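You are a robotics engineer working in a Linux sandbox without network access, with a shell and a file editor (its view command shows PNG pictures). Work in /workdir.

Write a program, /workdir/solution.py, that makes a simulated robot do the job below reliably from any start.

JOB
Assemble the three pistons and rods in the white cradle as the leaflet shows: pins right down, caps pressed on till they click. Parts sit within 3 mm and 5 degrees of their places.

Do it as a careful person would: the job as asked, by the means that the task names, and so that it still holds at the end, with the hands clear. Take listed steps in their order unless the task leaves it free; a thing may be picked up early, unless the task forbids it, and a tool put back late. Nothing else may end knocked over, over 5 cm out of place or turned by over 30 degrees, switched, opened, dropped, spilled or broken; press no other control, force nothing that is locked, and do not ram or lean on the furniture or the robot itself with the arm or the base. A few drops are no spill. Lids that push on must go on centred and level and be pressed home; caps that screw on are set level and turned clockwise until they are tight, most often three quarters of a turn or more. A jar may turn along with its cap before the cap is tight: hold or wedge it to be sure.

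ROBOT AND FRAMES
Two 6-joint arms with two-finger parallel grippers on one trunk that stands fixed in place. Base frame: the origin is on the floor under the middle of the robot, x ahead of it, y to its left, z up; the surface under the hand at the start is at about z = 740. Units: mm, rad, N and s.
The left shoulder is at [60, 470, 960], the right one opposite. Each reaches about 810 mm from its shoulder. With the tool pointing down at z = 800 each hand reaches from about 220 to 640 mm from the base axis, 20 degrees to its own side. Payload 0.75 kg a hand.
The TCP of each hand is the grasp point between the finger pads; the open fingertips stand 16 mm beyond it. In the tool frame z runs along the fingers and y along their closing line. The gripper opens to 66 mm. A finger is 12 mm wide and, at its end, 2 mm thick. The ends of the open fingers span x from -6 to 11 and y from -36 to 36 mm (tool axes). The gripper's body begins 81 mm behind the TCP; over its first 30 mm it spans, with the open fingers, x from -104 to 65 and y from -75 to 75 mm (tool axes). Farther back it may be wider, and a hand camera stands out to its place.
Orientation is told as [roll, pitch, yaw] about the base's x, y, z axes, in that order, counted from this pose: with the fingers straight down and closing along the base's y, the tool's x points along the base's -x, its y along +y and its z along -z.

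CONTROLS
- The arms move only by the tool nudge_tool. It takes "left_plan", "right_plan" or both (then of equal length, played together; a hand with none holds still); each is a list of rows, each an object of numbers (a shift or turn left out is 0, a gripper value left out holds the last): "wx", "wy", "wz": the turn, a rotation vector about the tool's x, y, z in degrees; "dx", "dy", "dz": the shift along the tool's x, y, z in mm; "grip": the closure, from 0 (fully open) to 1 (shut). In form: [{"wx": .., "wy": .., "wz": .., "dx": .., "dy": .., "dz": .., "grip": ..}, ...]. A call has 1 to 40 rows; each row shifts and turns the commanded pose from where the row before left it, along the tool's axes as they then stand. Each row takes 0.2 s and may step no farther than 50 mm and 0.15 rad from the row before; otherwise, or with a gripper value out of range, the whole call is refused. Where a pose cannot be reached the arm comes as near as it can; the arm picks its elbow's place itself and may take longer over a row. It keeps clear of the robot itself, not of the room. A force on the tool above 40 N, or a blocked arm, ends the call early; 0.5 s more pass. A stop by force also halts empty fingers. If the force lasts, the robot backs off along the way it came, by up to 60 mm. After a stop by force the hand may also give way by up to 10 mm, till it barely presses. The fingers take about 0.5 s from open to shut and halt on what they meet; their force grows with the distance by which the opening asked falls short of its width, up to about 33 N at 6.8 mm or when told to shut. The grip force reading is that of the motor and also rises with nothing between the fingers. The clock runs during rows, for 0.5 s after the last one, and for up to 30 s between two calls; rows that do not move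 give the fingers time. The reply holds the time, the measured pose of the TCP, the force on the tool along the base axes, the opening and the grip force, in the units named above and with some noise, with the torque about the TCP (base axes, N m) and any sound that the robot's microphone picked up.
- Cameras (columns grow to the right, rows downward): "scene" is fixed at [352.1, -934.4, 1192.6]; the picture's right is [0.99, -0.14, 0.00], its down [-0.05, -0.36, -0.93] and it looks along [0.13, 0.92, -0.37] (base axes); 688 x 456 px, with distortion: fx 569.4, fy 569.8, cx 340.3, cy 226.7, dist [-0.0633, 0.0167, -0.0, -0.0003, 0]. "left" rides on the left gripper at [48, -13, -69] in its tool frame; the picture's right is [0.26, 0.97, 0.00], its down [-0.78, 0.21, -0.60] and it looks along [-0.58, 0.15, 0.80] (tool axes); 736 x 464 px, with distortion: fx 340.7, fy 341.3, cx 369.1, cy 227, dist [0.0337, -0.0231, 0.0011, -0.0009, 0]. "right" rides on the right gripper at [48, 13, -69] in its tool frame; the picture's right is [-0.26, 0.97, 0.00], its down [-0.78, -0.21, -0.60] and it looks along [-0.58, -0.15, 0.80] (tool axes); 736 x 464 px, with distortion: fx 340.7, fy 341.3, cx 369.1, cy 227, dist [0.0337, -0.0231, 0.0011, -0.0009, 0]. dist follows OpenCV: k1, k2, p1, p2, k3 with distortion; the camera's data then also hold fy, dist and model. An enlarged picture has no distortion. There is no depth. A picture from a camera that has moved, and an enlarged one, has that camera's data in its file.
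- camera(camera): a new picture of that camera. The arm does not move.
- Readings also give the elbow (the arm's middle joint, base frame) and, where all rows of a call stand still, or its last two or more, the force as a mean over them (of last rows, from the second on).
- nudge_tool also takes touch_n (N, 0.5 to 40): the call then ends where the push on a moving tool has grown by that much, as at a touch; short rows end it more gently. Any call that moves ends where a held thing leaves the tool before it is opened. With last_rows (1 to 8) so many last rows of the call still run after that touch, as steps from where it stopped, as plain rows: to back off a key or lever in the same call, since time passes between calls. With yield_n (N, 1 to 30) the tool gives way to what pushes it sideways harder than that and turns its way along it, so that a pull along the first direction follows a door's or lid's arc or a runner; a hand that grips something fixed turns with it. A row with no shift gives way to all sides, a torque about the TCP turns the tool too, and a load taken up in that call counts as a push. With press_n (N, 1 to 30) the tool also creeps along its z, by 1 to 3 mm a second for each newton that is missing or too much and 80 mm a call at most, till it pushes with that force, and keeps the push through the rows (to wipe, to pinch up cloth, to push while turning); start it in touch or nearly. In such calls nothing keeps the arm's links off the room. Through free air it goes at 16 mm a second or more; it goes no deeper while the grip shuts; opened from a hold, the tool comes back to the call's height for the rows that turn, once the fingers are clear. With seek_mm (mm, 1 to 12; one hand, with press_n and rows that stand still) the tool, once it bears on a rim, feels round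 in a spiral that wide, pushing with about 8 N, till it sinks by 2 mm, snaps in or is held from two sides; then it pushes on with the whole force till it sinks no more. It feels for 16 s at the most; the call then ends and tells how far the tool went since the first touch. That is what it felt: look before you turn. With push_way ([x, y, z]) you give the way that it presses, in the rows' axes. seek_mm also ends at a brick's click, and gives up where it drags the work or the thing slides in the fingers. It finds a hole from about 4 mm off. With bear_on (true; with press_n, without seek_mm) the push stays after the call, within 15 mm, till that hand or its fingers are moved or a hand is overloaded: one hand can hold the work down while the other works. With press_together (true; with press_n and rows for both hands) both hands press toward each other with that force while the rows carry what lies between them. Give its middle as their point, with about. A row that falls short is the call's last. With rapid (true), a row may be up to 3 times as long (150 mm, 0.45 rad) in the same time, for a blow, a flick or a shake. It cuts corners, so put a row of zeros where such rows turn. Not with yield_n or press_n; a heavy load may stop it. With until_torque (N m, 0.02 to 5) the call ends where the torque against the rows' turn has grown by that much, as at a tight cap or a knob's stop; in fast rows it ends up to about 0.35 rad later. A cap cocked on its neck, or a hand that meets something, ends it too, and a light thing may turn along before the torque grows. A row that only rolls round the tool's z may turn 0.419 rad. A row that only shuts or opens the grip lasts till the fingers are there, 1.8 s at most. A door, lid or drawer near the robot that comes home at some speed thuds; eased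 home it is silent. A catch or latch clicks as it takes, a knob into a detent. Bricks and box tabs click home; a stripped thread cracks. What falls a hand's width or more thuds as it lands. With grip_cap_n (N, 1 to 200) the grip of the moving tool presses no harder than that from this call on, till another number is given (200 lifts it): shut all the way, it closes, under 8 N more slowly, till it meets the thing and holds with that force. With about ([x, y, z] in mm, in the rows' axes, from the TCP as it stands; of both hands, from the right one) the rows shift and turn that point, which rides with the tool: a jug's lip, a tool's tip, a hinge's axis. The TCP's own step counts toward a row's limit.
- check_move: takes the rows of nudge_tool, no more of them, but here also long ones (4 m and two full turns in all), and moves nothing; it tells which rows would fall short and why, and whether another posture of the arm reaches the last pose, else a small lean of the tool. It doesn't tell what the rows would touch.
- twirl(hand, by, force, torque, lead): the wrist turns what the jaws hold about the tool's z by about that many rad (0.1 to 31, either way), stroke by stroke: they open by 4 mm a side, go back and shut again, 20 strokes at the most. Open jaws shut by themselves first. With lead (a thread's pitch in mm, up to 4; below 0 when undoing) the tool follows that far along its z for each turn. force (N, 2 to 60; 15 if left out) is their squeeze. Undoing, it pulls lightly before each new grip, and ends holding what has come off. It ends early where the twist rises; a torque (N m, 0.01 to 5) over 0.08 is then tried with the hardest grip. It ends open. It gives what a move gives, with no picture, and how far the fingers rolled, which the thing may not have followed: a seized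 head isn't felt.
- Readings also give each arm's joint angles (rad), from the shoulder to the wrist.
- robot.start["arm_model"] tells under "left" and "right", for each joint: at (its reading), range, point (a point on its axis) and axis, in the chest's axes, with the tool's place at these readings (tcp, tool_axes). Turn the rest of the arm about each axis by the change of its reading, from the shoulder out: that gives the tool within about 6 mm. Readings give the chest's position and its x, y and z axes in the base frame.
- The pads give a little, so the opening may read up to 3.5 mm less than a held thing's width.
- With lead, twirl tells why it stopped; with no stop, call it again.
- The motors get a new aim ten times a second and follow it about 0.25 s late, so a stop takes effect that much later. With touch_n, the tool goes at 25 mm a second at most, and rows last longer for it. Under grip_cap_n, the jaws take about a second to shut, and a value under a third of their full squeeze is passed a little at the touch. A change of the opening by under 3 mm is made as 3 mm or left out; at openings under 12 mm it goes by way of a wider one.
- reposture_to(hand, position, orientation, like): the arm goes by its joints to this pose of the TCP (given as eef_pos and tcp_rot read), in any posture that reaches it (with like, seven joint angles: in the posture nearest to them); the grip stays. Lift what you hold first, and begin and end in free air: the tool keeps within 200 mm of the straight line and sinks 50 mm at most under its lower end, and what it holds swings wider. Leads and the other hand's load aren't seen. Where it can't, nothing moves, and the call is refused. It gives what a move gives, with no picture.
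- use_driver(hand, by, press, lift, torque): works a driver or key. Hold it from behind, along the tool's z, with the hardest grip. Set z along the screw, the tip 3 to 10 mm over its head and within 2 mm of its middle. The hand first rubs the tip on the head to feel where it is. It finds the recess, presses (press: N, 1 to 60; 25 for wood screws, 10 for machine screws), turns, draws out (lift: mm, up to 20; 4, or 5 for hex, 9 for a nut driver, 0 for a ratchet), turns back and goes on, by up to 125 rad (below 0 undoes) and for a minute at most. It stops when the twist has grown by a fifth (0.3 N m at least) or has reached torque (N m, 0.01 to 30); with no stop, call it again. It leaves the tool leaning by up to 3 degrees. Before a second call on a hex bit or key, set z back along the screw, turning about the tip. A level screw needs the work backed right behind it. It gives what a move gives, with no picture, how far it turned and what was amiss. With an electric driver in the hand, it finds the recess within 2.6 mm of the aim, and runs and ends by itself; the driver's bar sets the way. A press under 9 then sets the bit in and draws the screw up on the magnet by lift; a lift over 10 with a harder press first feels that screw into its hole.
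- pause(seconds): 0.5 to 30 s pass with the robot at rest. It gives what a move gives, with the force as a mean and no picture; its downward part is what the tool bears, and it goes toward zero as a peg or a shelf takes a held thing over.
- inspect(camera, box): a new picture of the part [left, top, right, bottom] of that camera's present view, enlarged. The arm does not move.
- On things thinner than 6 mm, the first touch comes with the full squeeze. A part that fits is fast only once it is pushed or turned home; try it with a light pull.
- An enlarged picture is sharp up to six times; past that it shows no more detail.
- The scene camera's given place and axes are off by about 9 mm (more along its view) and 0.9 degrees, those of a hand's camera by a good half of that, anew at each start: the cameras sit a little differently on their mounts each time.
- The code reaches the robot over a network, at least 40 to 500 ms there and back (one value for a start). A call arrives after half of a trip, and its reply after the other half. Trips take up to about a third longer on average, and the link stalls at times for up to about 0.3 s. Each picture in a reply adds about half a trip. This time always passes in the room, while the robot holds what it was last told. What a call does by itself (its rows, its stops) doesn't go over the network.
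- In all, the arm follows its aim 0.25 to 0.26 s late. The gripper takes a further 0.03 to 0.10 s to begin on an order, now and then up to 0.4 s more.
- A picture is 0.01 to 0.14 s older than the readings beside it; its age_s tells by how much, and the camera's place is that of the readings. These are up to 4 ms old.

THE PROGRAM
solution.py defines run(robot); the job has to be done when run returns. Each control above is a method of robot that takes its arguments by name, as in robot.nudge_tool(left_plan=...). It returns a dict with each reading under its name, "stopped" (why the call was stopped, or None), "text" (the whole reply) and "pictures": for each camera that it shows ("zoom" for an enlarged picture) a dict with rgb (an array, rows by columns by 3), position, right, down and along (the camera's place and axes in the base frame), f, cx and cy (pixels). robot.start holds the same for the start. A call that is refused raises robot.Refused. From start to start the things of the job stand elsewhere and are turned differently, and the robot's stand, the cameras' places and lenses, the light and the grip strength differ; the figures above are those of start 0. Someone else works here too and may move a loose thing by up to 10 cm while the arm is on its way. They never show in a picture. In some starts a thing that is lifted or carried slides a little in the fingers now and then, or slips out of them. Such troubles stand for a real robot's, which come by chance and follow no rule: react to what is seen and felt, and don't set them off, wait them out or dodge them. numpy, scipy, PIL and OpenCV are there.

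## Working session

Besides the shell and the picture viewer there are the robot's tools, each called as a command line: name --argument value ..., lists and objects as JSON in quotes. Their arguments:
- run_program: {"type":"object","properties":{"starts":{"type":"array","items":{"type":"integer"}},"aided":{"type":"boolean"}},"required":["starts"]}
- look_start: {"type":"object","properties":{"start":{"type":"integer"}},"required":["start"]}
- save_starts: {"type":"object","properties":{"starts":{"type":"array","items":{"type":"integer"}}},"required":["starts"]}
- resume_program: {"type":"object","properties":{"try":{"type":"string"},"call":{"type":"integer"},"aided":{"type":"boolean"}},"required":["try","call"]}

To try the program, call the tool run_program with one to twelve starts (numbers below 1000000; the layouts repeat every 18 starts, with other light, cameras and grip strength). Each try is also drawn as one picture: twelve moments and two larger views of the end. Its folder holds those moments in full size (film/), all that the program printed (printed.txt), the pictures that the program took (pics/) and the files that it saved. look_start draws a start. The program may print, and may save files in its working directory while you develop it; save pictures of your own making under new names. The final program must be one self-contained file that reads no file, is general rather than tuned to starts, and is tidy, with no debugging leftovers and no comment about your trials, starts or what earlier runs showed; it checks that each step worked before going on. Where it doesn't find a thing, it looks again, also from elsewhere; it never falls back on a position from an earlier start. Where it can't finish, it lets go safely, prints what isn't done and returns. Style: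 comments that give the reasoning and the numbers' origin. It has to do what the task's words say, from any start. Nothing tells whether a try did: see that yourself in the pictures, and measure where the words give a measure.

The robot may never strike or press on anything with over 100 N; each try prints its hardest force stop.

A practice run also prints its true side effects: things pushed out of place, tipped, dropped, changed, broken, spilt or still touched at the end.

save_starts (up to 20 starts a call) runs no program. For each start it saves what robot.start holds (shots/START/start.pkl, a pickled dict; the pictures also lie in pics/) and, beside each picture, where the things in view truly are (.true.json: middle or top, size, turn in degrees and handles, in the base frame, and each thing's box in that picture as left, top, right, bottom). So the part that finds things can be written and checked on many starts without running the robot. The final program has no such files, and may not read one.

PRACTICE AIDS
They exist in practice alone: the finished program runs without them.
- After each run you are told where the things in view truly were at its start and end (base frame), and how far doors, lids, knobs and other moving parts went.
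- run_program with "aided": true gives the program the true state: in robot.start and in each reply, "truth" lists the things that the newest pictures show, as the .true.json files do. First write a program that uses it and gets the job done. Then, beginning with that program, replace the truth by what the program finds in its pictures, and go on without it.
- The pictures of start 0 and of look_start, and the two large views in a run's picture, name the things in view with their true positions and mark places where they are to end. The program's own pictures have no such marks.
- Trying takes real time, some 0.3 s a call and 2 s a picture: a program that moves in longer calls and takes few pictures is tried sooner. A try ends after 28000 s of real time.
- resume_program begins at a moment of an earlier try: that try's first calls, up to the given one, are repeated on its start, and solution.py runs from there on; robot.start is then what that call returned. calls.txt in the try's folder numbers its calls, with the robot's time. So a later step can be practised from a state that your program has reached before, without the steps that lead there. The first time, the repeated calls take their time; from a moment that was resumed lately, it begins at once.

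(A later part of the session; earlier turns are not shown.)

```bash
cd /workdir && cat sol/j_job.py
```

```text
# ------------------------------------------------------------------------------------------------ the job

EYE = np.array([SPAN, 0, 0])


class Job(Hands):
    def member(self, kind, lane):
        return next(p for p in self.parts if p.kind is kind and p.lane == lane)

    def home(self, kind, lane):
        """Where a part is to end. Each goes by the one before it, since these have some play in the cradle."""
        T = self.lane(lane) @ kind.home
        if kind is CAPS:
            rod = inv(T) @ self.member(RODS, lane).pose
            return T @ pose(rz(heading(rod)), (*rod[:2, 3], 0))
        if kind is not PISTONS:
            bore = apply(inv(T) @ self.member(PISTONS, lane).pose, (BORE, 0, 0))
            T = T @ shift(*(bore - EYE * (kind is RODS))[:2])
        return T

    def error(self, part, lane):
        """The twist from a part's home to where it is; for a rod, that of its eye."""
        point = shift(*EYE * (part.kind is RODS))
        home = self.home(part.kind, lane) @ point
        return min((gap(home, part.pose @ turn @ point) for turn in part.kind.turns), key=lambda x: np.linalg.norm(x[3:]))

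    def sits(self, part, lane):
        """Half of what the job allows, which is also what the next part's chamfers take up."""
        x = self.error(part, lane) * spread(1, (1, 1, part.kind is not PINS))
        NOTE('sits', part.kind.name, lane, x * DEG)
        return (np.linalg.norm(x[:2]) < 1.7 + 0.8 * (part.kind is PISTONS) and abs(x[2]) < 2 and np.linalg.norm(x[3:]) < 0.06
                and (part.clicked or part.kind is not CAPS))

    def engaged(self, part, lane):
        """Whether a part is so far in the one before it that it can't be lifted off, or has no need to be."""
        x = self.error(part, lane)
        lo, hi = {PISTONS: ((-30, -6, 1), (6, 6, 16)), RODS: ((-45, -14, -5), (15, 14, 8)),
                  PINS: ((-4, -4, -5), (4, 4, 34)), CAPS: ((-19, -12, -5), (5, 12, 14))}[part.kind]
        return ((x[:3] > lo) & (x[:3] < hi)).all() and np.linalg.norm(x[3:] * (1, 0.6, 1)) < 0.25

    # -------------------------------------------------------------------------------------------- pistons

    def seat_piston(self, arm, lane):
        """The piston has 1.5 mm of room between the lane's end and the stop, so it goes down along the stop."""
        piston = arm.load
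        at = shift(z=-12) @ self.bring(arm, lambda: shift(z=12) @ self.home(PISTONS, lane), 22)()
        against, centre = at @ shift(0.4), apply(arm.hold, PISTONS.centre)
        # 12.5 mm over the seat the skirt is still above the lane, and the crown is already before the stop.
        arm.descend(shift(z=12.5) @ against @ inv(arm.hold), centre)
        NOTE('over', gap(at, piston.pose) * DEG)
        # At the middle seat the shoulder may come to its limit; the piston then slides down the rest by itself.
        height = next((z for z in range(-1, 12) if arm.ease(shift(z=z) @ against @ inv(arm.hold)) > 0.2), 12)
        arm.creep(shift(z=height) @ against @ inv(arm.hold), centre, 1.2, 8.0)
        NOTE('down', height, gap(at, piston.pose) * DEG)
        self.let_go(arm)
        self.look_piston(arm, piston, lane)

    def push_piston(self, piston, lane):
        """Mends a piston whose skirt has stayed on the lane, or in the air. A level push would tip it on to its crown,
        so the fingers' ends bear aslant on the pocket's lower edge."""
        def edge():
            return apply(piston.pose, (0, 0, -9.55))

        checkpoint(self, 'push')
        arm, R = self.pointer(piston, edge(), apply(self.lane(lane), (3, 0, LANE + 6)), 0)
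        self.travel(arm, stand_off(pose(R, edge() - R @ TIP)))
        if not self.look(arm, piston, spread(2, 0.04), 3.0):
            return self.lose(piston)
        arm.open_to(0)
        arm.descend(pose(R, edge() - R @ TIP), within=1.2, give=4.0)
        end = apply(self.lane(lane), (2, 0, LANE + 5))
        arm.creep(shift(z=end[2] - apply(arm.tool, TIP)[2]) @ arm.tool, within=1.2, give=4.0)
        NOTE('pushed', arm.creep(pose(R, end - R @ TIP), within=1.2, give=(10, 12, 4)))
        arm.glide(stand_off(shift(-8) @ arm.tool), 15)
        arm.open_to(66)
        self.look_piston(arm, piston, lane)

    def look_piston(self, arm, piston, lane):
        held, piston.pose = piston.pose, self.home(PISTONS, lane)
        perched = [piston.pose @ shift(32, 0, up - FLAT) @ pose(ry(tilt)) @ shift(-33, 0, FLAT)
                   for tilt in (0, 0.15, 0.3) for up in (2, 9)]
        if not self.look(arm, piston, spread(2, 0.05), 3.0, guesses=[held, *perched]):
            self.lose(piston)

    def pointer(self, part, first, last, opening):
        """The arm and the tool's axes for taking the corner of the fingers from one place to another, as nearly in
        line with the lanes as the arm reaches with ease."""
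        best, bodies = (-np.inf, None, None), [b for b in self.things() if b is not part]
        for arm, turn, tilt in itertools.product(self.arms, np.arange(0, 0.8, 0.1), np.arange(0.5, 0.95, 0.05)):
            R = lean(heading(self.cradle.pose) - turn * arm.side, tilt)
            A, B = (pose(R, place - R @ CORNER) for place in (first, last))
            ease, skin = min(arm.ease(A), arm.ease(B), 0.7), arm.hand(opening)[1].skin
            marks = ease - 0.5 * turn - 0.3 * abs(tilt - 0.8) + first[1] * arm.side / 2000
            if ease > 0.22 and marks > best[0] and self.clearance(apply(B, skin[skin[:, 2] < -20]), bodies) > 4:
                best = marks, arm, R
        if best[1] is None:
            raise Trouble("no hand can push there")
        NOTE('pointer', best[0], best[1].name, pp(pose(best[2] @ DOWN)))
        return best[1:]

    # -------------------------------------------------------------------------------------------- rods and caps

    def skimming(self, arm, at):
        """The tool pose that holds the load at a pose on a lane, barely clear of it."""
        return shift(z=0.4) @ min(at @ arm.load.kind.turns, key=lambda T: distance(T, arm.load.pose)) @ inv(arm.hold)

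    def slide(self, arm, at, point=(0, 0, 0), within=0.8):
        """Slides the load along its lane; gives how far a point of it ends from its place.

        The lane's lips leave 1.2 mm on either side, which over a rod's length is 11 mrad.
        """
        return np.linalg.norm(arm.creep(self.skimming(arm, at), apply(arm.hold, point), within, (12, 12, 4), 0.007)[:2])

    def look_flat(self, arm, part, beside):
        """Measures a rod or cap that has been left on a lane."""
        held, T = part.pose, inv(self.cradle.pose) @ part.pose
        part.pose = self.cradle.pose @ pose(rz(heading(T)) @ FLIP[int(T[2, 2] < 0)], (*T[:2, 3], LANE + HALF))
        if not self.look(arm, part, lying(part.pose, 1.5, 0.8, 0.02, 0.02), 2.5, [beside], [held]):
            self.lose(part)

    def lay_rod(self, arm, lane):
        """42 mm back, the eye is 8 mm clear of the piston's skirt."""
        self.lower(arm, self.bring(arm, lambda: self.lane(lane) @ RODS.home @ shift(-42), 22)(), 0)
        self.slide_rod(arm, lane)

    def slide_rod(self, arm, lane):
        rod, piston = arm.load, self.member(PISTONS, lane)
        for _ in range(3):
            if self.error(rod, lane)[0] > -18:      # the arm needs a run-up to take up its joints' play
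                arm.glide(self.skimming(arm, self.home(RODS, lane) @ shift(-24)))
            self.slide(arm, self.home(RODS, lane) @ shift(-11), EYE, 1.5)
            self.check_hold(arm, beside=[piston])
            NOTE('rod0', self.error(rod, lane) * DEG)
            miss = self.slide(arm, self.home(RODS, lane) @ shift(-0.2), EYE)
            NOTE('rod', self.error(rod, lane) * DEG)
            if miss < 1.3:
                break
        self.let_go(arm)
        self.look_flat(arm, rod, piston)

    def lay_cap(self, arm, lane):
        """Slides the cap most of the way on the studs, which it meets 22 mm from its place."""
        cap, rod = arm.load, self.member(RODS, lane)
        self.lower(arm, self.bring(arm, lambda: self.lane(lane) @ CAPS.home @ shift(-40), 22)(), 0)
        for _ in range(3):
            self.slide(arm, self.home(CAPS, lane) @ shift(-31), within=1.5)
            self.check_hold(arm, beside=[rod])
            NOTE('cap0', self.error(cap, lane) * DEG)
            miss = self.slide(arm, self.home(CAPS, lane) @ shift(-6), within=1.2)
            NOTE('cap', self.error(cap, lane) * DEG)
            if miss < 10:
                break
            arm.glide(self.skimming(arm, self.lane(lane) @ CAPS.home @ shift(-40)))
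        self.let_go(arm)
        self.look_flat(arm, cap, rod)

    def press_cap(self, cap, lane):
        """Pushes on the cap's round back with the fingers' ends, 20 mm apart so that they can't slip off sideways.

        The push goes through rod, pin and piston into the cradle's stop, and a little down, which keeps the rod
        between the lips. The arm on the lane's side has the shorter lever for it.
        """
        def clicked():
            cap.clicked |= "snap" in self.heard or "click" in self.heard
            return cap.clicked

        def behind(x):
            home = self.home(CAPS, lane)
            R = lean(heading(home), 0.8)
            return pose(R, apply(home, (x - 21.2, 0, 1.5)) - R @ corner)

        rod, corner = self.member(RODS, lane), np.array([-0.7, 0, TIP[2]])
        arm = self.arms[int(cap.middle[1] < 0)]
        self.travel(arm, stand_off(behind(-10)))
        if not self.look(arm, cap, spread(2, 0.04), 3.0, [rod]):
            return self.lose(cap)
        arm.open_to(20)
        arm.descend(behind(self.error(cap, lane)[0] - 5), corner, 1.5)
        self.heard = ""
        NOTE('cap1', arm.creep(behind(0), corner, 1.5, (8, 12, 3), 0.015))
        try:
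            arm.press(unit(self.home(CAPS, lane)[:3, 0] - (0, 0, 0.15)), corner, 30, clicked)
        finally:
            clicked()
            arm.glide(stand_off(shift(-5) @ arm.tool), 15)
            arm.open_to(66)
        self.look_flat(arm, cap, rod)

    # -------------------------------------------------------------------------------------------- pins

    def insert_pin(self, arm, lane):
        """The fingers lead the pin through the piston's wall and into the rod's eye; it slides down the rest."""
        pin, piston = arm.load, self.member(PISTONS, lane)
        site = self.bring(arm, lambda: shift(z=18) @ self.home(PINS, lane), 40, [piston])
        foot = np.array([0, 0, -19 * np.sign(site()[2, 2])])

        def left(depth=0):
            return apply(piston.pose, (BORE, 0, FLAT - depth)) - apply(arm.tool @ arm.hold, foot)

        for _ in range(4):
            arm.descend(shift(*arm.axes @ (-4.5, 0, 25)) @ site() @ inv(arm.hold), apply(arm.hold, foot), 1.5)
            self.check_hold(arm, beside=[piston])
            NOTE('pin', left() @ arm.axes, pp(pin.pose))
            arm.creep(shift(*left() + arm.axes @ (-3, 0, 1.5)) @ arm.tool, apply(arm.hold, foot), 1.0)
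            if self.feel_in(arm, left):
                arm.creep(shift(*left(21)) @ arm.tool, apply(arm.hold, foot), 1.5, 9.0)
                NOTE('pin', left() @ arm.axes, pp(pin.pose))
                if left()[2] > 5:
                    self.let_go(arm)
                    return self.look_pin(arm, pin, lane)
            arm.glide(shift(z=20) @ arm.tool)
            self.check_hold(arm, 3.0, [piston])
        raise Trouble("the pin did not go into its hole")

    def feel_in(self, arm, left):
        """Sets the pin's foot down short of the hole and slides it outward, bearing lightly, till it sinks.

        Its chamfer takes up 1.5 mm, which is no more than the arm strays in two steps; sliding, it can't pass the hole.
        """
        free = arm.ahead[2]
        for _ in range(12):
            out, side, up = left() @ arm.axes
            if up > 3 or out < -2.5:
                break
            bearing = arm.ahead[2] < free - 4
            step = np.array([0.8 * (out > 0.5 or bearing), 0.7 * side * (abs(side) > 1.1), -2.0 * (not bearing)])
            arm.step(step)
            NOTE('  feel', step, left() @ arm.axes, arm.ahead, (arm.aim - arm.read_joints()) * 1000)
        return left()[2] > 3

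    def look_pin(self, arm, pin, lane):
        pin.pose, piston = self.home(PINS, lane), self.member(PISTONS, lane)
        heights = [shift(z=z) @ pin.pose for z in range(4, 32, 4)]
        if not self.look(arm, pin, lying(pin.pose, 1, 3, 0.02, 0.01), 2.5, [piston], heights):
            self.lose(pin)

    def press_pin(self, pin, lane):
        """Pushes a pin that has stuck down with a corner of the shut fingers."""
        top, corner = pin.middle + (0, 0, 19), np.array([7.5, 0, 15.6])
        depth = top[2] - self.home(PINS, lane)[2, 3] - 19
        ways = [(arm, pose(R, top - R @ corner)) for arm in self.arms
                for R in (lean(arm.bearing(top), tilt) for tilt in np.arange(0.3, 1.1, 0.05))]
        arm, goal = max(ways, key=lambda w: min(w[0].ease(shift(z=-depth) @ w[1]), 0.35) - 0.1 * w[1][2, 2])
        self.travel(arm, shift(z=30) @ goal)
        arm.open_to(0)
        arm.descend(shift(z=1) @ goal, corner, 1.5)
        arm.creep(shift(z=-depth) @ goal, corner, 1.5, 6.0)
        arm.press(np.array([0, 0, -1.0]), corner, 28, lambda: apply(arm.tool, corner)[2] < top[2] - depth + 0.5)
        arm.glide(stand_off(arm.tool))
        arm.open_to(50)
        self.look_pin(arm, pin, lane)

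    # -------------------------------------------------------------------------------------------- all together

    def goals(self, kind, lane):
        """Poses in which the fingers may leave a part in its lane, and what speaks against each."""
        home = self.home(kind, lane)
        if kind is PISTONS:
            return ([(shift(z=drop) @ home, drop / 40) for drop in (0, 4, 8)]
                    + [(home @ shift(-short, 0, LANE + FLAT - AXIS), 0.1 + short / 150) for short in (12, 20, 28)])
        return [(shift(z=18 * (kind is PINS)) @ home, 0)]

    def advance(self, part, lane):
        """One step that brings a part nearer to its place."""
        kind, goals = part.kind, self.goals(part.kind, lane)
        if self.engaged(part, lane) and kind is not RODS:
            return {PISTONS: self.push_piston, PINS: self.press_pin, CAPS: self.press_cap}[kind](part, lane)
        marks, arm, grasp, goal = self.plan(part, goals, legs=1 if self.engaged(part, lane) else 2)
        if marks <= 0:
            marks, arm, grasp, goal = self.plan(part, goals, legs=3)
        if marks <= 0:
            self.lose(part)
            raise Trouble(f"no hand can take the {kind.name} where it lies")
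        NOTE('plan', kind.name, lane, round(marks, 2), arm.name, desc(grasp[0]), pp(inv(self.cradle.pose) @ goal))
        if self.engaged(part, lane):
            self.grip(arm, part, grasp)
            return self.slide_rod(arm, lane)
        self.take(arm, part, grasp)
        if np.linalg.norm((goal - self.home(kind, lane))[:2, 3]) < 8:
            {PISTONS: self.seat_piston, RODS: self.lay_rod, PINS: self.insert_pin, CAPS: self.lay_cap}[kind](arm, lane)
        else:
            self.set_down(arm, goal)

    def install(self, kind, lane):
        """Goes on with the nearest free part of a kind till it is seen to sit in the lane."""
        for _ in range(12):
            try:
                self.free_hands()
                free = [p for p in self.parts if p.kind is kind and p.lane is None]
                if not free:
                    if not self.hunt([kind], self.stands(self.arms[0]) + self.stands(self.arms[1]), True):
                        return False
                    continue
                home = apply(self.home(kind, lane), kind.model.middle)
                # One that has been brought to the middle of the table comes before all that lie to the sides.
                part = min(free, key=lambda p: np.linalg.norm((p.middle - (home[0], 0.4 * home[1], home[2])) * (0.3, 1, 0)))
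                if self.sits(part, lane):
                    part.lane, part.place = lane, inv(self.cradle.pose) @ part.pose
                    return True
                self.advance(part, lane)
            except Trouble as trouble:
                NOTE('TROUBLE', trouble)
        return False

    def assemble(self):
        """In the leaflet's order. The middle piston goes first, as it needs most room for the hand; after that the
        middle lane comes last, as its near end is where parts change hands."""
        self.calibrate()
        self.survey()
        checkpoint(self, 'survey')
        self.rest()

    def rest(self):
        for kind in KINDS:
            for lane in (0, 1, -1) if kind is PISTONS else (1, -1, 0):
                if any(p.kind is kind and p.lane == lane for p in self.parts):
                    continue
                if not self.install(kind, lane):
                    raise Trouble(f"the {kind.name} for lane {lane} could not be put in its place")
                checkpoint(self, f'{kind.name}{lane}')
```

```bash
cd /workdir && cat sol/i_hands.py sol/h_eyes.py sol/g_kinds.py
```

```text
# ------------------------------------------------------------------------------------------------ taking and putting down

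def span(width):
    """The opening with which the fingers come and go."""
    return min(66.0, width + 20)


def stand_off(T):
    """Back from a grasp to where the part shows clear of the fingers, and these pass over it."""
    return shift(z=max(0, 38 + 60 * T[2, 2])) @ T @ shift(z=-60)


class Hands(Eyes):
    """Chooses grasps and moves parts about. A part often needs both arms, as neither reaches the whole table."""

    def lane(self, lane):
        return self.cradle.pose @ shift(y=lane * PITCH)

    def reach(self, arm, part, tools):
        """Marks for a stack of tool poses: 0 below 0.2 rad to spare at the joints, there or just above; 1 from 0.45.

        A pose in which the hand has missed the part counts for less, so that the next try has another view and grip.
        """
        flat = tools.reshape(-1, 4, 4)
        ease = np.minimum(arm.ease(flat), arm.ease(shift(z=35) @ flat) + 0.05) * (flat[:, 2, 2] < -0.2)
        marks = (ease > 0.2) * (np.minimum(ease / 0.45, 1) + 0.1 * np.minimum(ease, 0.8))
        for T in part.missed:
            marks *= 1 - 0.3 * (np.linalg.norm((flat - T)[:, :3] * (100, 100, 100, 0.5), axis=(1, 2)) < 40)
        return marks.reshape(tools.shape[:-2])

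    def best_turn(self, arm, part, at, G, width):
        """Marks for a grasp on a part at a pose, full ones with 4 mm of room; and the like-looking pose to use."""
        poses, best = at @ part.kind.turns, (0.0, at)
        marks, bodies = self.reach(arm, part, poses @ G), [b for b in self.things() if b is not part]
        # Where a part seems to lie below the table, the arm's reckoning is off by that much, and so is the table.
        up = shift(z=max(0, TABLE - apply(at, part.model.skin)[:, 2].min()))
        for k in np.argsort(-marks):
            if marks[k] <= best[0]:
                break
            room = min(self.clearance(apply(up @ T, arm.hand(span(width))[1].skin), those, 4)
                       for T, those in ((poses[k] @ G, bodies), (stand_off(poses[k] @ G), [TRUNK])))
            best = max(best, (marks[k] * room / 4, poses[k]), key=lambda b: b[0])
        return best

    def leg(self, part, A, B):
        """The best arm and grasp for taking a part from one pose to another, as (marks, arm, grasp)."""
        grasps, best = part.kind.grasps, (0.0, None, None)
        held = part.kind.turns[:, None] @ np.array([G for G, _, _ in grasps])
        bound = np.array([np.minimum(self.reach(arm, part, A @ held).max(0), self.reach(arm, part, B @ held).max(0))
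                          for arm in self.arms]) * [1 - cost for _, _, cost in grasps]
        for a, g in zip(*np.unravel_index(np.argsort(-bound, axis=None), bound.shape)):
            if bound[a, g] <= best[0]:
                break
            arm, (G, width, cost) = self.arms[a], grasps[g]
            marks = min(self.best_turn(arm, part, T, G, width)[0] for T in (A, B)) * (1 - cost)
            best = max(best, (marks, arm, grasps[g]), key=lambda b: b[0])
        return best

    def stops(self, part):
        """Free places within reach of both arms: the near end of the middle lane, and the table before the cradle."""
        bodies = [b for b in self.parts if b is not part]
        sites = [(-158 + part.model.middle[0] - part.model.skin[:, 0].min(), 0, LANE)]
        sites += [(-190 - part.model.radius, y, 0) for y in (0, 70, -70)]
        places = [self.cradle.pose @ shift(*site) @ part.kind.rests[0] for site in sites]
        return [T for T in places if self.clearance(apply(shift(z=15) @ T, part.model.skin), bodies) > 14][:2]

    def plan(self, part, goals, start=None, legs=2):
        """The first leg of the best way to one of some goals (pose, cost), as (marks, arm, grasp, pose to bring it to).

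        A way is as good as its worst grasp; each further leg costs a third.
        """
        start = part.pose if start is None else start
        ways = []
        for goal, cost in goals:
            marks, arm, grasp = self.leg(part, start, goal)
            ways.append((marks * (1 - cost), arm, grasp, goal))
        for stop in self.stops(part) if legs > 1 else ():
            if max(w[0] for w in ways) < 0.62 and distance(stop, start) > 15:
                marks, arm, grasp = self.leg(part, start, stop)
                ways.append((min(marks, marks and self.plan(part, goals, stop, legs - 1)[0]) * 2 / 3, arm, grasp, stop))
        return max(ways, key=lambda w: w[0])

    def grip(self, arm, part, grasp):
        """Looks at a part from close by and grips it."""
        G, width, _ = grasp
        part.pose = self.best_turn(arm, part, part.pose, G, width)[1]
        self.travel(arm, stand_off(part.pose @ G))
        if not self.look(arm, part, ASKEW if part.askew else lying(part.pose, 5, 3, 0.015, 0.06), 6.0):
            part.missed.append(part.pose @ G)
            self.lose(part)
            raise Trouble(f"the {part.kind.name} is not where it was")
        part.pose = min(part.pose @ part.kind.turns, key=lambda T: distance(stand_off(T @ G), arm.tool))
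        if self.best_turn(arm, part, part.pose, G, width)[0] <= 0:
            raise Trouble(f"the {part.kind.name} needs another grasp")
        part.missed.append(part.pose @ G)
        if abs(arm.opening - span(width)) > 3:
            arm.open_to(span(width))
        left = arm.descend(part.pose @ G, within=1.0)
        NOTE('at grasp', left, gap(part.pose @ G, arm.tool) * DEG)
        if np.linalg.norm(left) > 5:
            raise Trouble(f"the fingers did not get round the {part.kind.name}")
        arm.open_to(0)
        NOTE('shut', arm.opening, gap(part.pose @ G, arm.tool) * DEG)
        # The pads give by up to 3.5 mm.
        if not width - 4.5 < arm.opening < width + 2.5:
            arm.open_to(span(width))
            raise Trouble(f"the fingers did not close on the {part.kind.name} as they should")
        part.missed.pop()
        # The fingers centre the part along their closing line; in the other ways it stays where it lay.
        arm.load, arm.hold = part, shift(*gap(arm.tool, part.pose @ G)[:3] * (1, 0, 1)) @ inv(G)

    def take(self, arm, part, grasp):
        """Grips a part, lifts it and sees how it sits in the fingers."""
        self.grip(arm, part, grasp)
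        arm.glide(shift(z=35) @ arm.tool, 8)
        self.check_hold(arm, 3.0)

    def check_hold(self, arm, reach=2.0, beside=()):
        """Measures the part in the fingers, where it may have slid, along with the cradle and parts beside it."""
        part = arm.load
        if not self.look(arm, part, spread(reach, 0.03 * reach), reach, beside):
            raise Trouble(f"the {part.kind.name} has slid in the fingers")
        NOTE('hold', pp(inv(arm.hold)))

    def bring(self, arm, site, above, beside=()):
        """Carries the load to a height above a site, and looks. A site is a function that gives a pose, as a look
        may mend what it rests on. Gives such a function again, for the like-looking pose that suits the hand."""
        marks, at = self.best_turn(arm, arm.load, site(), inv(arm.hold), arm.opening)
        if marks <= 0:
            raise Trouble(f"the {arm.load.kind.name} sits too badly in the fingers")
        turn = inv(site()) @ at
        self.travel(arm, shift(z=above) @ site() @ turn @ inv(arm.hold))
        self.check_hold(arm, beside=beside)
        return lambda: site() @ turn

    def lower(self, arm, at, sink=0.7):
        """Lowers the load on to what will bear it; gives how far it stays above its pose."""
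        centre = arm.load.kind.centre
        arm.descend(shift(z=-sink) @ at @ inv(arm.hold), apply(arm.hold, centre), 1.0, 5.0)
        NOTE('lowered', gap(at, arm.load.pose) * DEG)
        return (apply(arm.load.pose, centre) - apply(at, centre))[2]

    def let_go(self, arm):
        """Opens the fingers without a push on them, and backs off."""
        arm.relax()
        arm.load.askew, arm.load = False, None
        arm.open_to(span(arm.opening))
        arm.glide(stand_off(arm.tool), 15)

    def set_down(self, arm, at):
        part = arm.load
        at = self.bring(arm, lambda: at, 25)()
        self.lower(arm, at)
        self.let_go(arm)
        part.pose = at
        if not self.look(arm, part, lying(at, 3, 1, 0.03, 0.05)):
            self.lose(part)

    def free_hands(self):
        """After trouble: empties the hands, and finds what has fallen from them."""
        for arm in self.arms:
            part = arm.load
            if part and arm.opening < 5:
                arm.load = None
                arm.open_to(66)
                self.lose(part)
            elif part:
                # Only what has something right under it may be let go where it is.
                others = [b for b in self.things() if b is not part]
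                if self.clearance(apply(part.pose, part.model.skin), others) > 2:
                    at = max((self.best_turn(arm, part, T, inv(arm.hold), arm.opening) for T in self.stops(part)),
                             key=lambda b: b[0])[1]
                    self.travel(arm, shift(z=30) @ at @ inv(arm.hold))
                    self.lower(arm, at)
                self.let_go(arm)
                if not self.look(arm, part, ASKEW):
                    self.lose(part)


# ------------------------------------------------------------------------------------------------ finding the parts

ASKEW = spread(6, 0.15)     # the doubt of a part that may lie in any way


def bare_metal(shot, scene):
    """Patches of bare metal that the known things don't explain, as (place, area in mm2, places of its pixels,
    whether it shows whole).

    Wood is warm in colour even where stained or shaded, and metal isn't; on the cradle, metal is darker.
    """
    view = shot.views[0]
    rgb, uv = view.grid()
    _, stuff, _, owner = (a.reshape(*rgb.shape[:2], *a.shape[1:]) for a in cast(shot.placed(scene), view.rays(uv)))
    P = on_plane(shot, view, uv, TABLE + 15).reshape(rgb.shape)
    within = (P[..., 0] > 230) & (P[..., 0] < 820) & (np.abs(P[..., 1]) < 580)
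    total = rgb.sum(-1) + 12
    warm = (rgb[..., 0] - rgb[..., 2]) / total

    def inner(mask):
        return cv2.erode(mask.astype(np.uint8), np.ones((3, 3))) > 0

    table, cradle = inner((owner < 0) | (stuff == BROWN)) & within, inner(owner == 0) & (stuff != BLACK)
    metal = table & (warm < 0.72 * np.median(warm[table])) if table.sum() > 500 else np.zeros_like(table)
    if (cradle & (stuff == WHITE)).sum() > 100:
        dark = total < 0.55 * np.median(total[cradle & (stuff == WHITE)])
        metal |= inner(cradle & dark & (likeness(rgb, GREEN) < 0.3))
    count, labels = cv2.connectedComponents(cv2.dilate(metal.astype(np.uint8), np.ones((3, 3))))
    area = (3 * np.linalg.norm(P - shot.pose[:3, 3], axis=2) / view.f) ** 2
    area *= (np.linalg.norm(view.rays(uv), axis=1) ** -3).reshape(area.shape)
    masks = [metal & (labels == k) for k in range(1, count)]
    free = cv2.erode((owner < len(scene)).astype(np.uint8), np.ones((7, 7)), borderValue=0) > 0
    return [(P[m].mean(0), area[m].sum(), P[m], free[m].all()) for m in masks]


class Eyes(Cell):
    """Finds the parts and keeps their poses up to date."""

    def recognise(self, arm, kinds, fallen, place, reach=0.0, pixels=None):
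        """The part at a place or within reach of it, from an enlarged picture; None if none of these kinds fits."""
        shot = arm.shoot((place, 2.6 * max(k.model.radius for k in kinds) + 2 * reach + 20))
        eye, scene, best = shot.pose[:3, 3], self.scene(arm), (0.55, None)
        floors = [TABLE] * int(not fallen or self.cradle.distance([(*place[:2], TABLE + 3)]) > -reach)
        floors += [TABLE + LANE] * int(fallen and self.cradle.distance([(*place[:2], TABLE + 3)]) < reach + 10)
        for kind, floor in itertools.product(kinds, floors):
            for rest in [kind.laid] + [T for T in kind.rests if fallen and distance(T, kind.laid) > 1]:
                middle = apply(rest, kind.model.middle)[2] + floor
                spot = eye + (place - eye) * (middle - eye[2]) / (place[2] - eye[2])
                # A step of the turn moves the model's ends by about 5 mm.
                count = 1 if kind is PINS and rest[2, 2] > 0.9 else int(1.2 * kind.model.radius)
                poses = [pose(rz(a), (*spot[:2], floor)) @ rest for a in np.arange(count) * 2 * np.pi / count]
                found = search(shot, kind.model, poses, reach + 12 + 0.3 * kind.model.radius, scene, 3)
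                for T, askew in itertools.product(found, (False, True)[:1 + fallen]):
                    ray = apply(T, kind.model.middle) - eye
                    part = Part(kind, shift(*ray * ((middle - eye[2]) / ray[2] - 1)) @ T, askew)
                    fit = Fit([shot], {part: ASKEW if askew else lying(T, 6, 4, 0.015, 0.15)}, [], scene + [part], 3.0)
                    # A pose that is free in all ways fits a little better even where it is wrong.
                    merit = (fit.share[part] - 0.08 * askew) * (fit.shown[part] > 4 * kind.model.radius) * self.possible(part)
                    if pixels is not None:      # it has to cover the patch: a cap also fits a rod's end
                        hit = cast([(kind.model, inv(shot.pose) @ part.pose)], apply(inv(shot.pose), pixels))[3]
                        merit *= min(1, np.mean(hit == 0) / 0.7)
                    NOTE('recognise', fit, part, place, merit)
                    if merit > best[0]:
                        best = merit, part
        return best[1]

    def possible(self, part):
        """Whether a pose keeps out of the table, by what one picture tells of height, and off the other parts."""
        return (apply(part.pose, part.model.skin)[:, 2].min() > TABLE - 10
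                and all(np.linalg.norm(part.middle - p.middle) > 12 for p in self.parts if p.kind is part.kind and p is not part))

    def hunt(self, kinds, stands, fallen=False):
        """Looks from one stand (arm, place) after another till all three of each of these kinds are known."""
        def missing():
            return [k for k in kinds if sum(p.kind is k for p in self.parts) < 3]

        for arm, place in stands:
            if not missing():
                break
            self.face(arm, np.array([*place[:2], TABLE]), 0, 0.05, 270)
            shot = arm.shoot()
            patches = bare_metal(shot, self.scene(arm))
            for spot, area, pixels, whole in sorted(patches, key=lambda p: np.linalg.norm(p[0][:2] - place[:2])):
                # With its shank behind a finger, a rod's big end looks like a cap.
                likely = [k for k in missing() if k.patch[0] < area < k.patch[1] and (whole or k is not CAPS)]
                # Beyond 45 degrees from straight down, parts hide one another; a later stand will do better.
                if likely and np.linalg.norm(spot[:2] - shot.pose[:2, 3]) < 1.1 * (shot.pose[2, 3] - TABLE):
                    self.parts += filter(None, [self.recognise(arm, likely, fallen, spot, 0, pixels)])
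        return not missing()

    def stands(self, arm):
        """Places to look at that cover an arm's side of the table twice over."""
        return [(arm, np.array([x, y * arm.side])) for x, y in
                ((400, 230), (540, 230), (560, 380), (420, 400), (330, 300), (480, 300), (600, 300), (620, 450),
                 (520, 100), (340, 80))]

    def survey(self):
        """Finds all twelve parts; those that stand in racks are looked for on the left first, the others on the right."""
        left, right = self.arms
        for kinds, first, second in (((RODS, CAPS), right, left), ((PISTONS, PINS), left, right)):
            self.hunt(kinds, self.stands(first) + self.stands(second))
        for part in self.parts:
            if part.kind is PISTONS:
                self.racks.append(Body(PISTON_RACK, part.pose))
            elif part.kind is PINS:
                self.racks.append(Body(PIN_RACK, pose(self.cradle.pose[:3, :3], part.middle)))

    def lose(self, part):
        """Looks for a part that has fallen or been moved: under where it was last known, round there, and everywhere."""
        self.parts.remove(part)
        known = len(self.parts)
        places = [part.middle[:2] + step for step in ((0, 0), (-90, 0), (0, 110), (0, -110), (90, 0))]
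        stands = [(self.arms[int(place[1] < 0)], place) for place in places]
        stands += sorted(self.stands(self.arms[0]) + self.stands(self.arms[1]), key=lambda s: np.linalg.norm(s[1] - places[0]))
        if not self.hunt([part.kind], stands[:1], True):
            self.parts += filter(None, [self.recognise(stands[0][0], [part.kind], True, np.r_[places[0], TABLE + 25], 35)])
        self.hunt([part.kind], stands[1:], True)
        for found in self.parts[known:]:
            found.missed = part.missed

    def look(self, arm, part, doubt, reach=4.0, beside=(), guesses=()):
        """Measures a part anew, along with some that sit in the cradle beside it; tells whether it was found.

        Near the cradle they are measured against it. All that lies there is then set where this camera sees it,
        which cancels what is left of the arm's own error at this posture.
        """
        scene, near = self.scene(arm), [p for p in self.parts if self.cradle.distance([p.middle]) < 60]
        local, loose = part in near, {part: doubt}
        for other in beside:
            other.pose = self.cradle.pose @ other.place
            loose[other] = lying(other.pose, 0.8, 0.3, 0.005, 0.008)
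        shot = arm.shoot(*[(arm.tool[:3, 3], 1000)] * local,
                         *[(p.middle, 2.3 * p.model.radius + 4 * reach) for p in reversed(loose)])
        loose = {**loose, shot: CAMERA_SPREAD} if local else loose
        before = {item: item.pose for item in loose}

        def beginnings():
            """A pose, its doubt, and by how much it has to fit better than the expected one."""
            yield before[part], doubt, 0
            yield from ((T, doubt, 0.04) for T in guesses)
            middle = shift(*part.model.middle)
            turned = [before[part] @ middle @ pose(rotv(v)) @ inv(middle)
                      for v in itertools.product((0, -0.2, 0.2, -0.4, 0.4), repeat=3) if np.linalg.norm(v) < 0.5]
            yield from ((T, ASKEW, 0.1) for T in search(shot, part.model, turned, 16, [b for b in scene if b is not part], 6))

        best = 0.45, before, part.askew
        for part.pose, loose[part], handicap in beginnings():
            fit = Fit([shot], loose, [self.cradle] * local, scene, reach)
            NOTE('look', fit, before)
            if fit.share[part] - handicap > best[0] and fit.shown[part] > 1.5 * part.model.radius and self.possible(part):
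                best = fit.share[part] - handicap, {item: item.pose for item in loose}, part.askew or loose[part] is ASKEW
            for item in loose:
                item.pose = before[item]
            if best[0] > 0.66:
                break
        for item in loose:
            item.pose = best[1][item]
        part.askew = best[2]
        back = arm.tool @ arm.mount @ inv(shot.pose)
        for body in {self.cradle, *near, part}:
            body.pose = back @ body.pose
        if arm.load is part:
            arm.hold = inv(arm.tool) @ part.pose
        return best[1] is not before


# ------------------------------------------------------------------------------------------------ the four kinds of part

def pinches(width, cost, point, depth, step=5, roll=0.0):
    """Grasps from all round a closing line that runs along y, or is rolled from it about x.

    A grasp is the tool's pose in the part's axes, the width between the fingers and a cost. The fingers' ends go
    past the point by depth: as they toe in, they hold a round thing only if they reach beyond its widest line.
    """
    for angle in np.radians(np.arange(-180, 180, step)):
        yield pose(rx(roll) @ lean(0, angle), point) @ shift(-TIP[0], 0, depth - TIP[2]), width, cost


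class Kind:
    """weight (N) and centre of mass; home: its pose in its lane's axes; turns: those that leave it looking the same;
    laid: its pose over the table as it is laid out; rests: how it may lie on a level top, first as it is set down;
    patch: the least and the most bare metal that it shows (mm2); grasps: see pinches."""

    def __init__(self, name, model, weight, centre, home, turns, laid, rests, patch, grasps):
        self.name, self.model, self.weight, self.centre, self.home = name, model, weight, centre, home
        self.turns, self.laid, self.rests = np.array([pose(R) for R in turns]), laid, rests
        self.patch, self.grasps = patch, grasps


class Part(Body):
    """askew: it lies in no known way; missed: tool poses at which work on it went wrong; lane and place (in the
    cradle's axes): where it has been seen to sit."""

    def __init__(self, kind, at, askew=False):
        super().__init__(kind.model, at)
        self.kind, self.askew, self.missed = kind, askew, []
        self.lane, self.place, self.clicked = None, None, False


def resting(model, R):
    """The model turned so, its middle over the origin and its lowest point on z = 0."""
    T = pose(R) @ shift(*-model.middle)
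    return shift(z=-apply(T, model.tris.reshape(-1, 3))[:, 2].min()) @ T


FLIP = [np.eye(3), rx(np.pi)]
QUARTER = np.pi / 2
# On a level top a piston tips back from its crown on to the edge of its skirt.
TIPPED = ry(-np.arctan2(29 - FLAT, 35))

PISTONS = Kind("piston", PISTON, 2.3, (31, 0, 0), shift(0.6, 0, AXIS), [np.eye(3)],
               shift(-26, 0, AXIS + 1),
               [resting(PISTON, R) for R in (TIPPED, rx(QUARTER), rx(1.1), rx(-1.1), ry(QUARTER), ry(-QUARTER))], (900, 6000),
               [(G @ pose(rz(spin)), width, cost) for spin in (0, np.pi)
                for x in (6, 16, 30, 43) for roll in (-0.26, -0.13, 0, 0.13, 0.26) for depth in (7, 4)
                for G, width, cost in pinches(58, abs(x - 34) / 200 + abs(roll) / 3 + (7 - depth) / 40, (x, 0, 0), depth, 4, roll)])
RODS = Kind("rod", ROD, 2.2, (42, 0, 0), shift(0.6 + BORE - SPAN, 0, LANE + HALF), FLIP,
            resting(ROD, np.eye(3)), [resting(ROD, np.eye(3))], (1100, 6000),
            [(G, width, 0.15 * abs(G[0, 2])) for G, width, _ in pinches(19, 0, (41, 0, 0), 2)])
PINS = Kind("pin", PIN, 0.35, (0, 0, 0), shift(0.6 + BORE, 0, AXIS + 1),
            [R @ rz(a) for R in FLIP for a in np.radians(np.arange(0, 360, 15))],
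            shift(z=23), [resting(PIN, R) for R in (np.eye(3), ry(QUARTER))], (40, 900),
            [g for depth, cost in ((5, 0), (1.5, 0.2)) for g in pinches(15, cost, (0, 0, 13), depth) if g[0][2, 2] < -0.3])
CAPS = Kind("cap", CAP, 0.45, (-10, 0, 0), RODS.home, FLIP,
            resting(CAP, np.eye(3)), [resting(CAP, R) for R in (np.eye(3), ry(QUARTER), ry(-QUARTER))], (350, 1900),
            list(pinches(55, 0, (-6, 0, 0), -2)))
KINDS = PISTONS, RODS, PINS, CAPS
```

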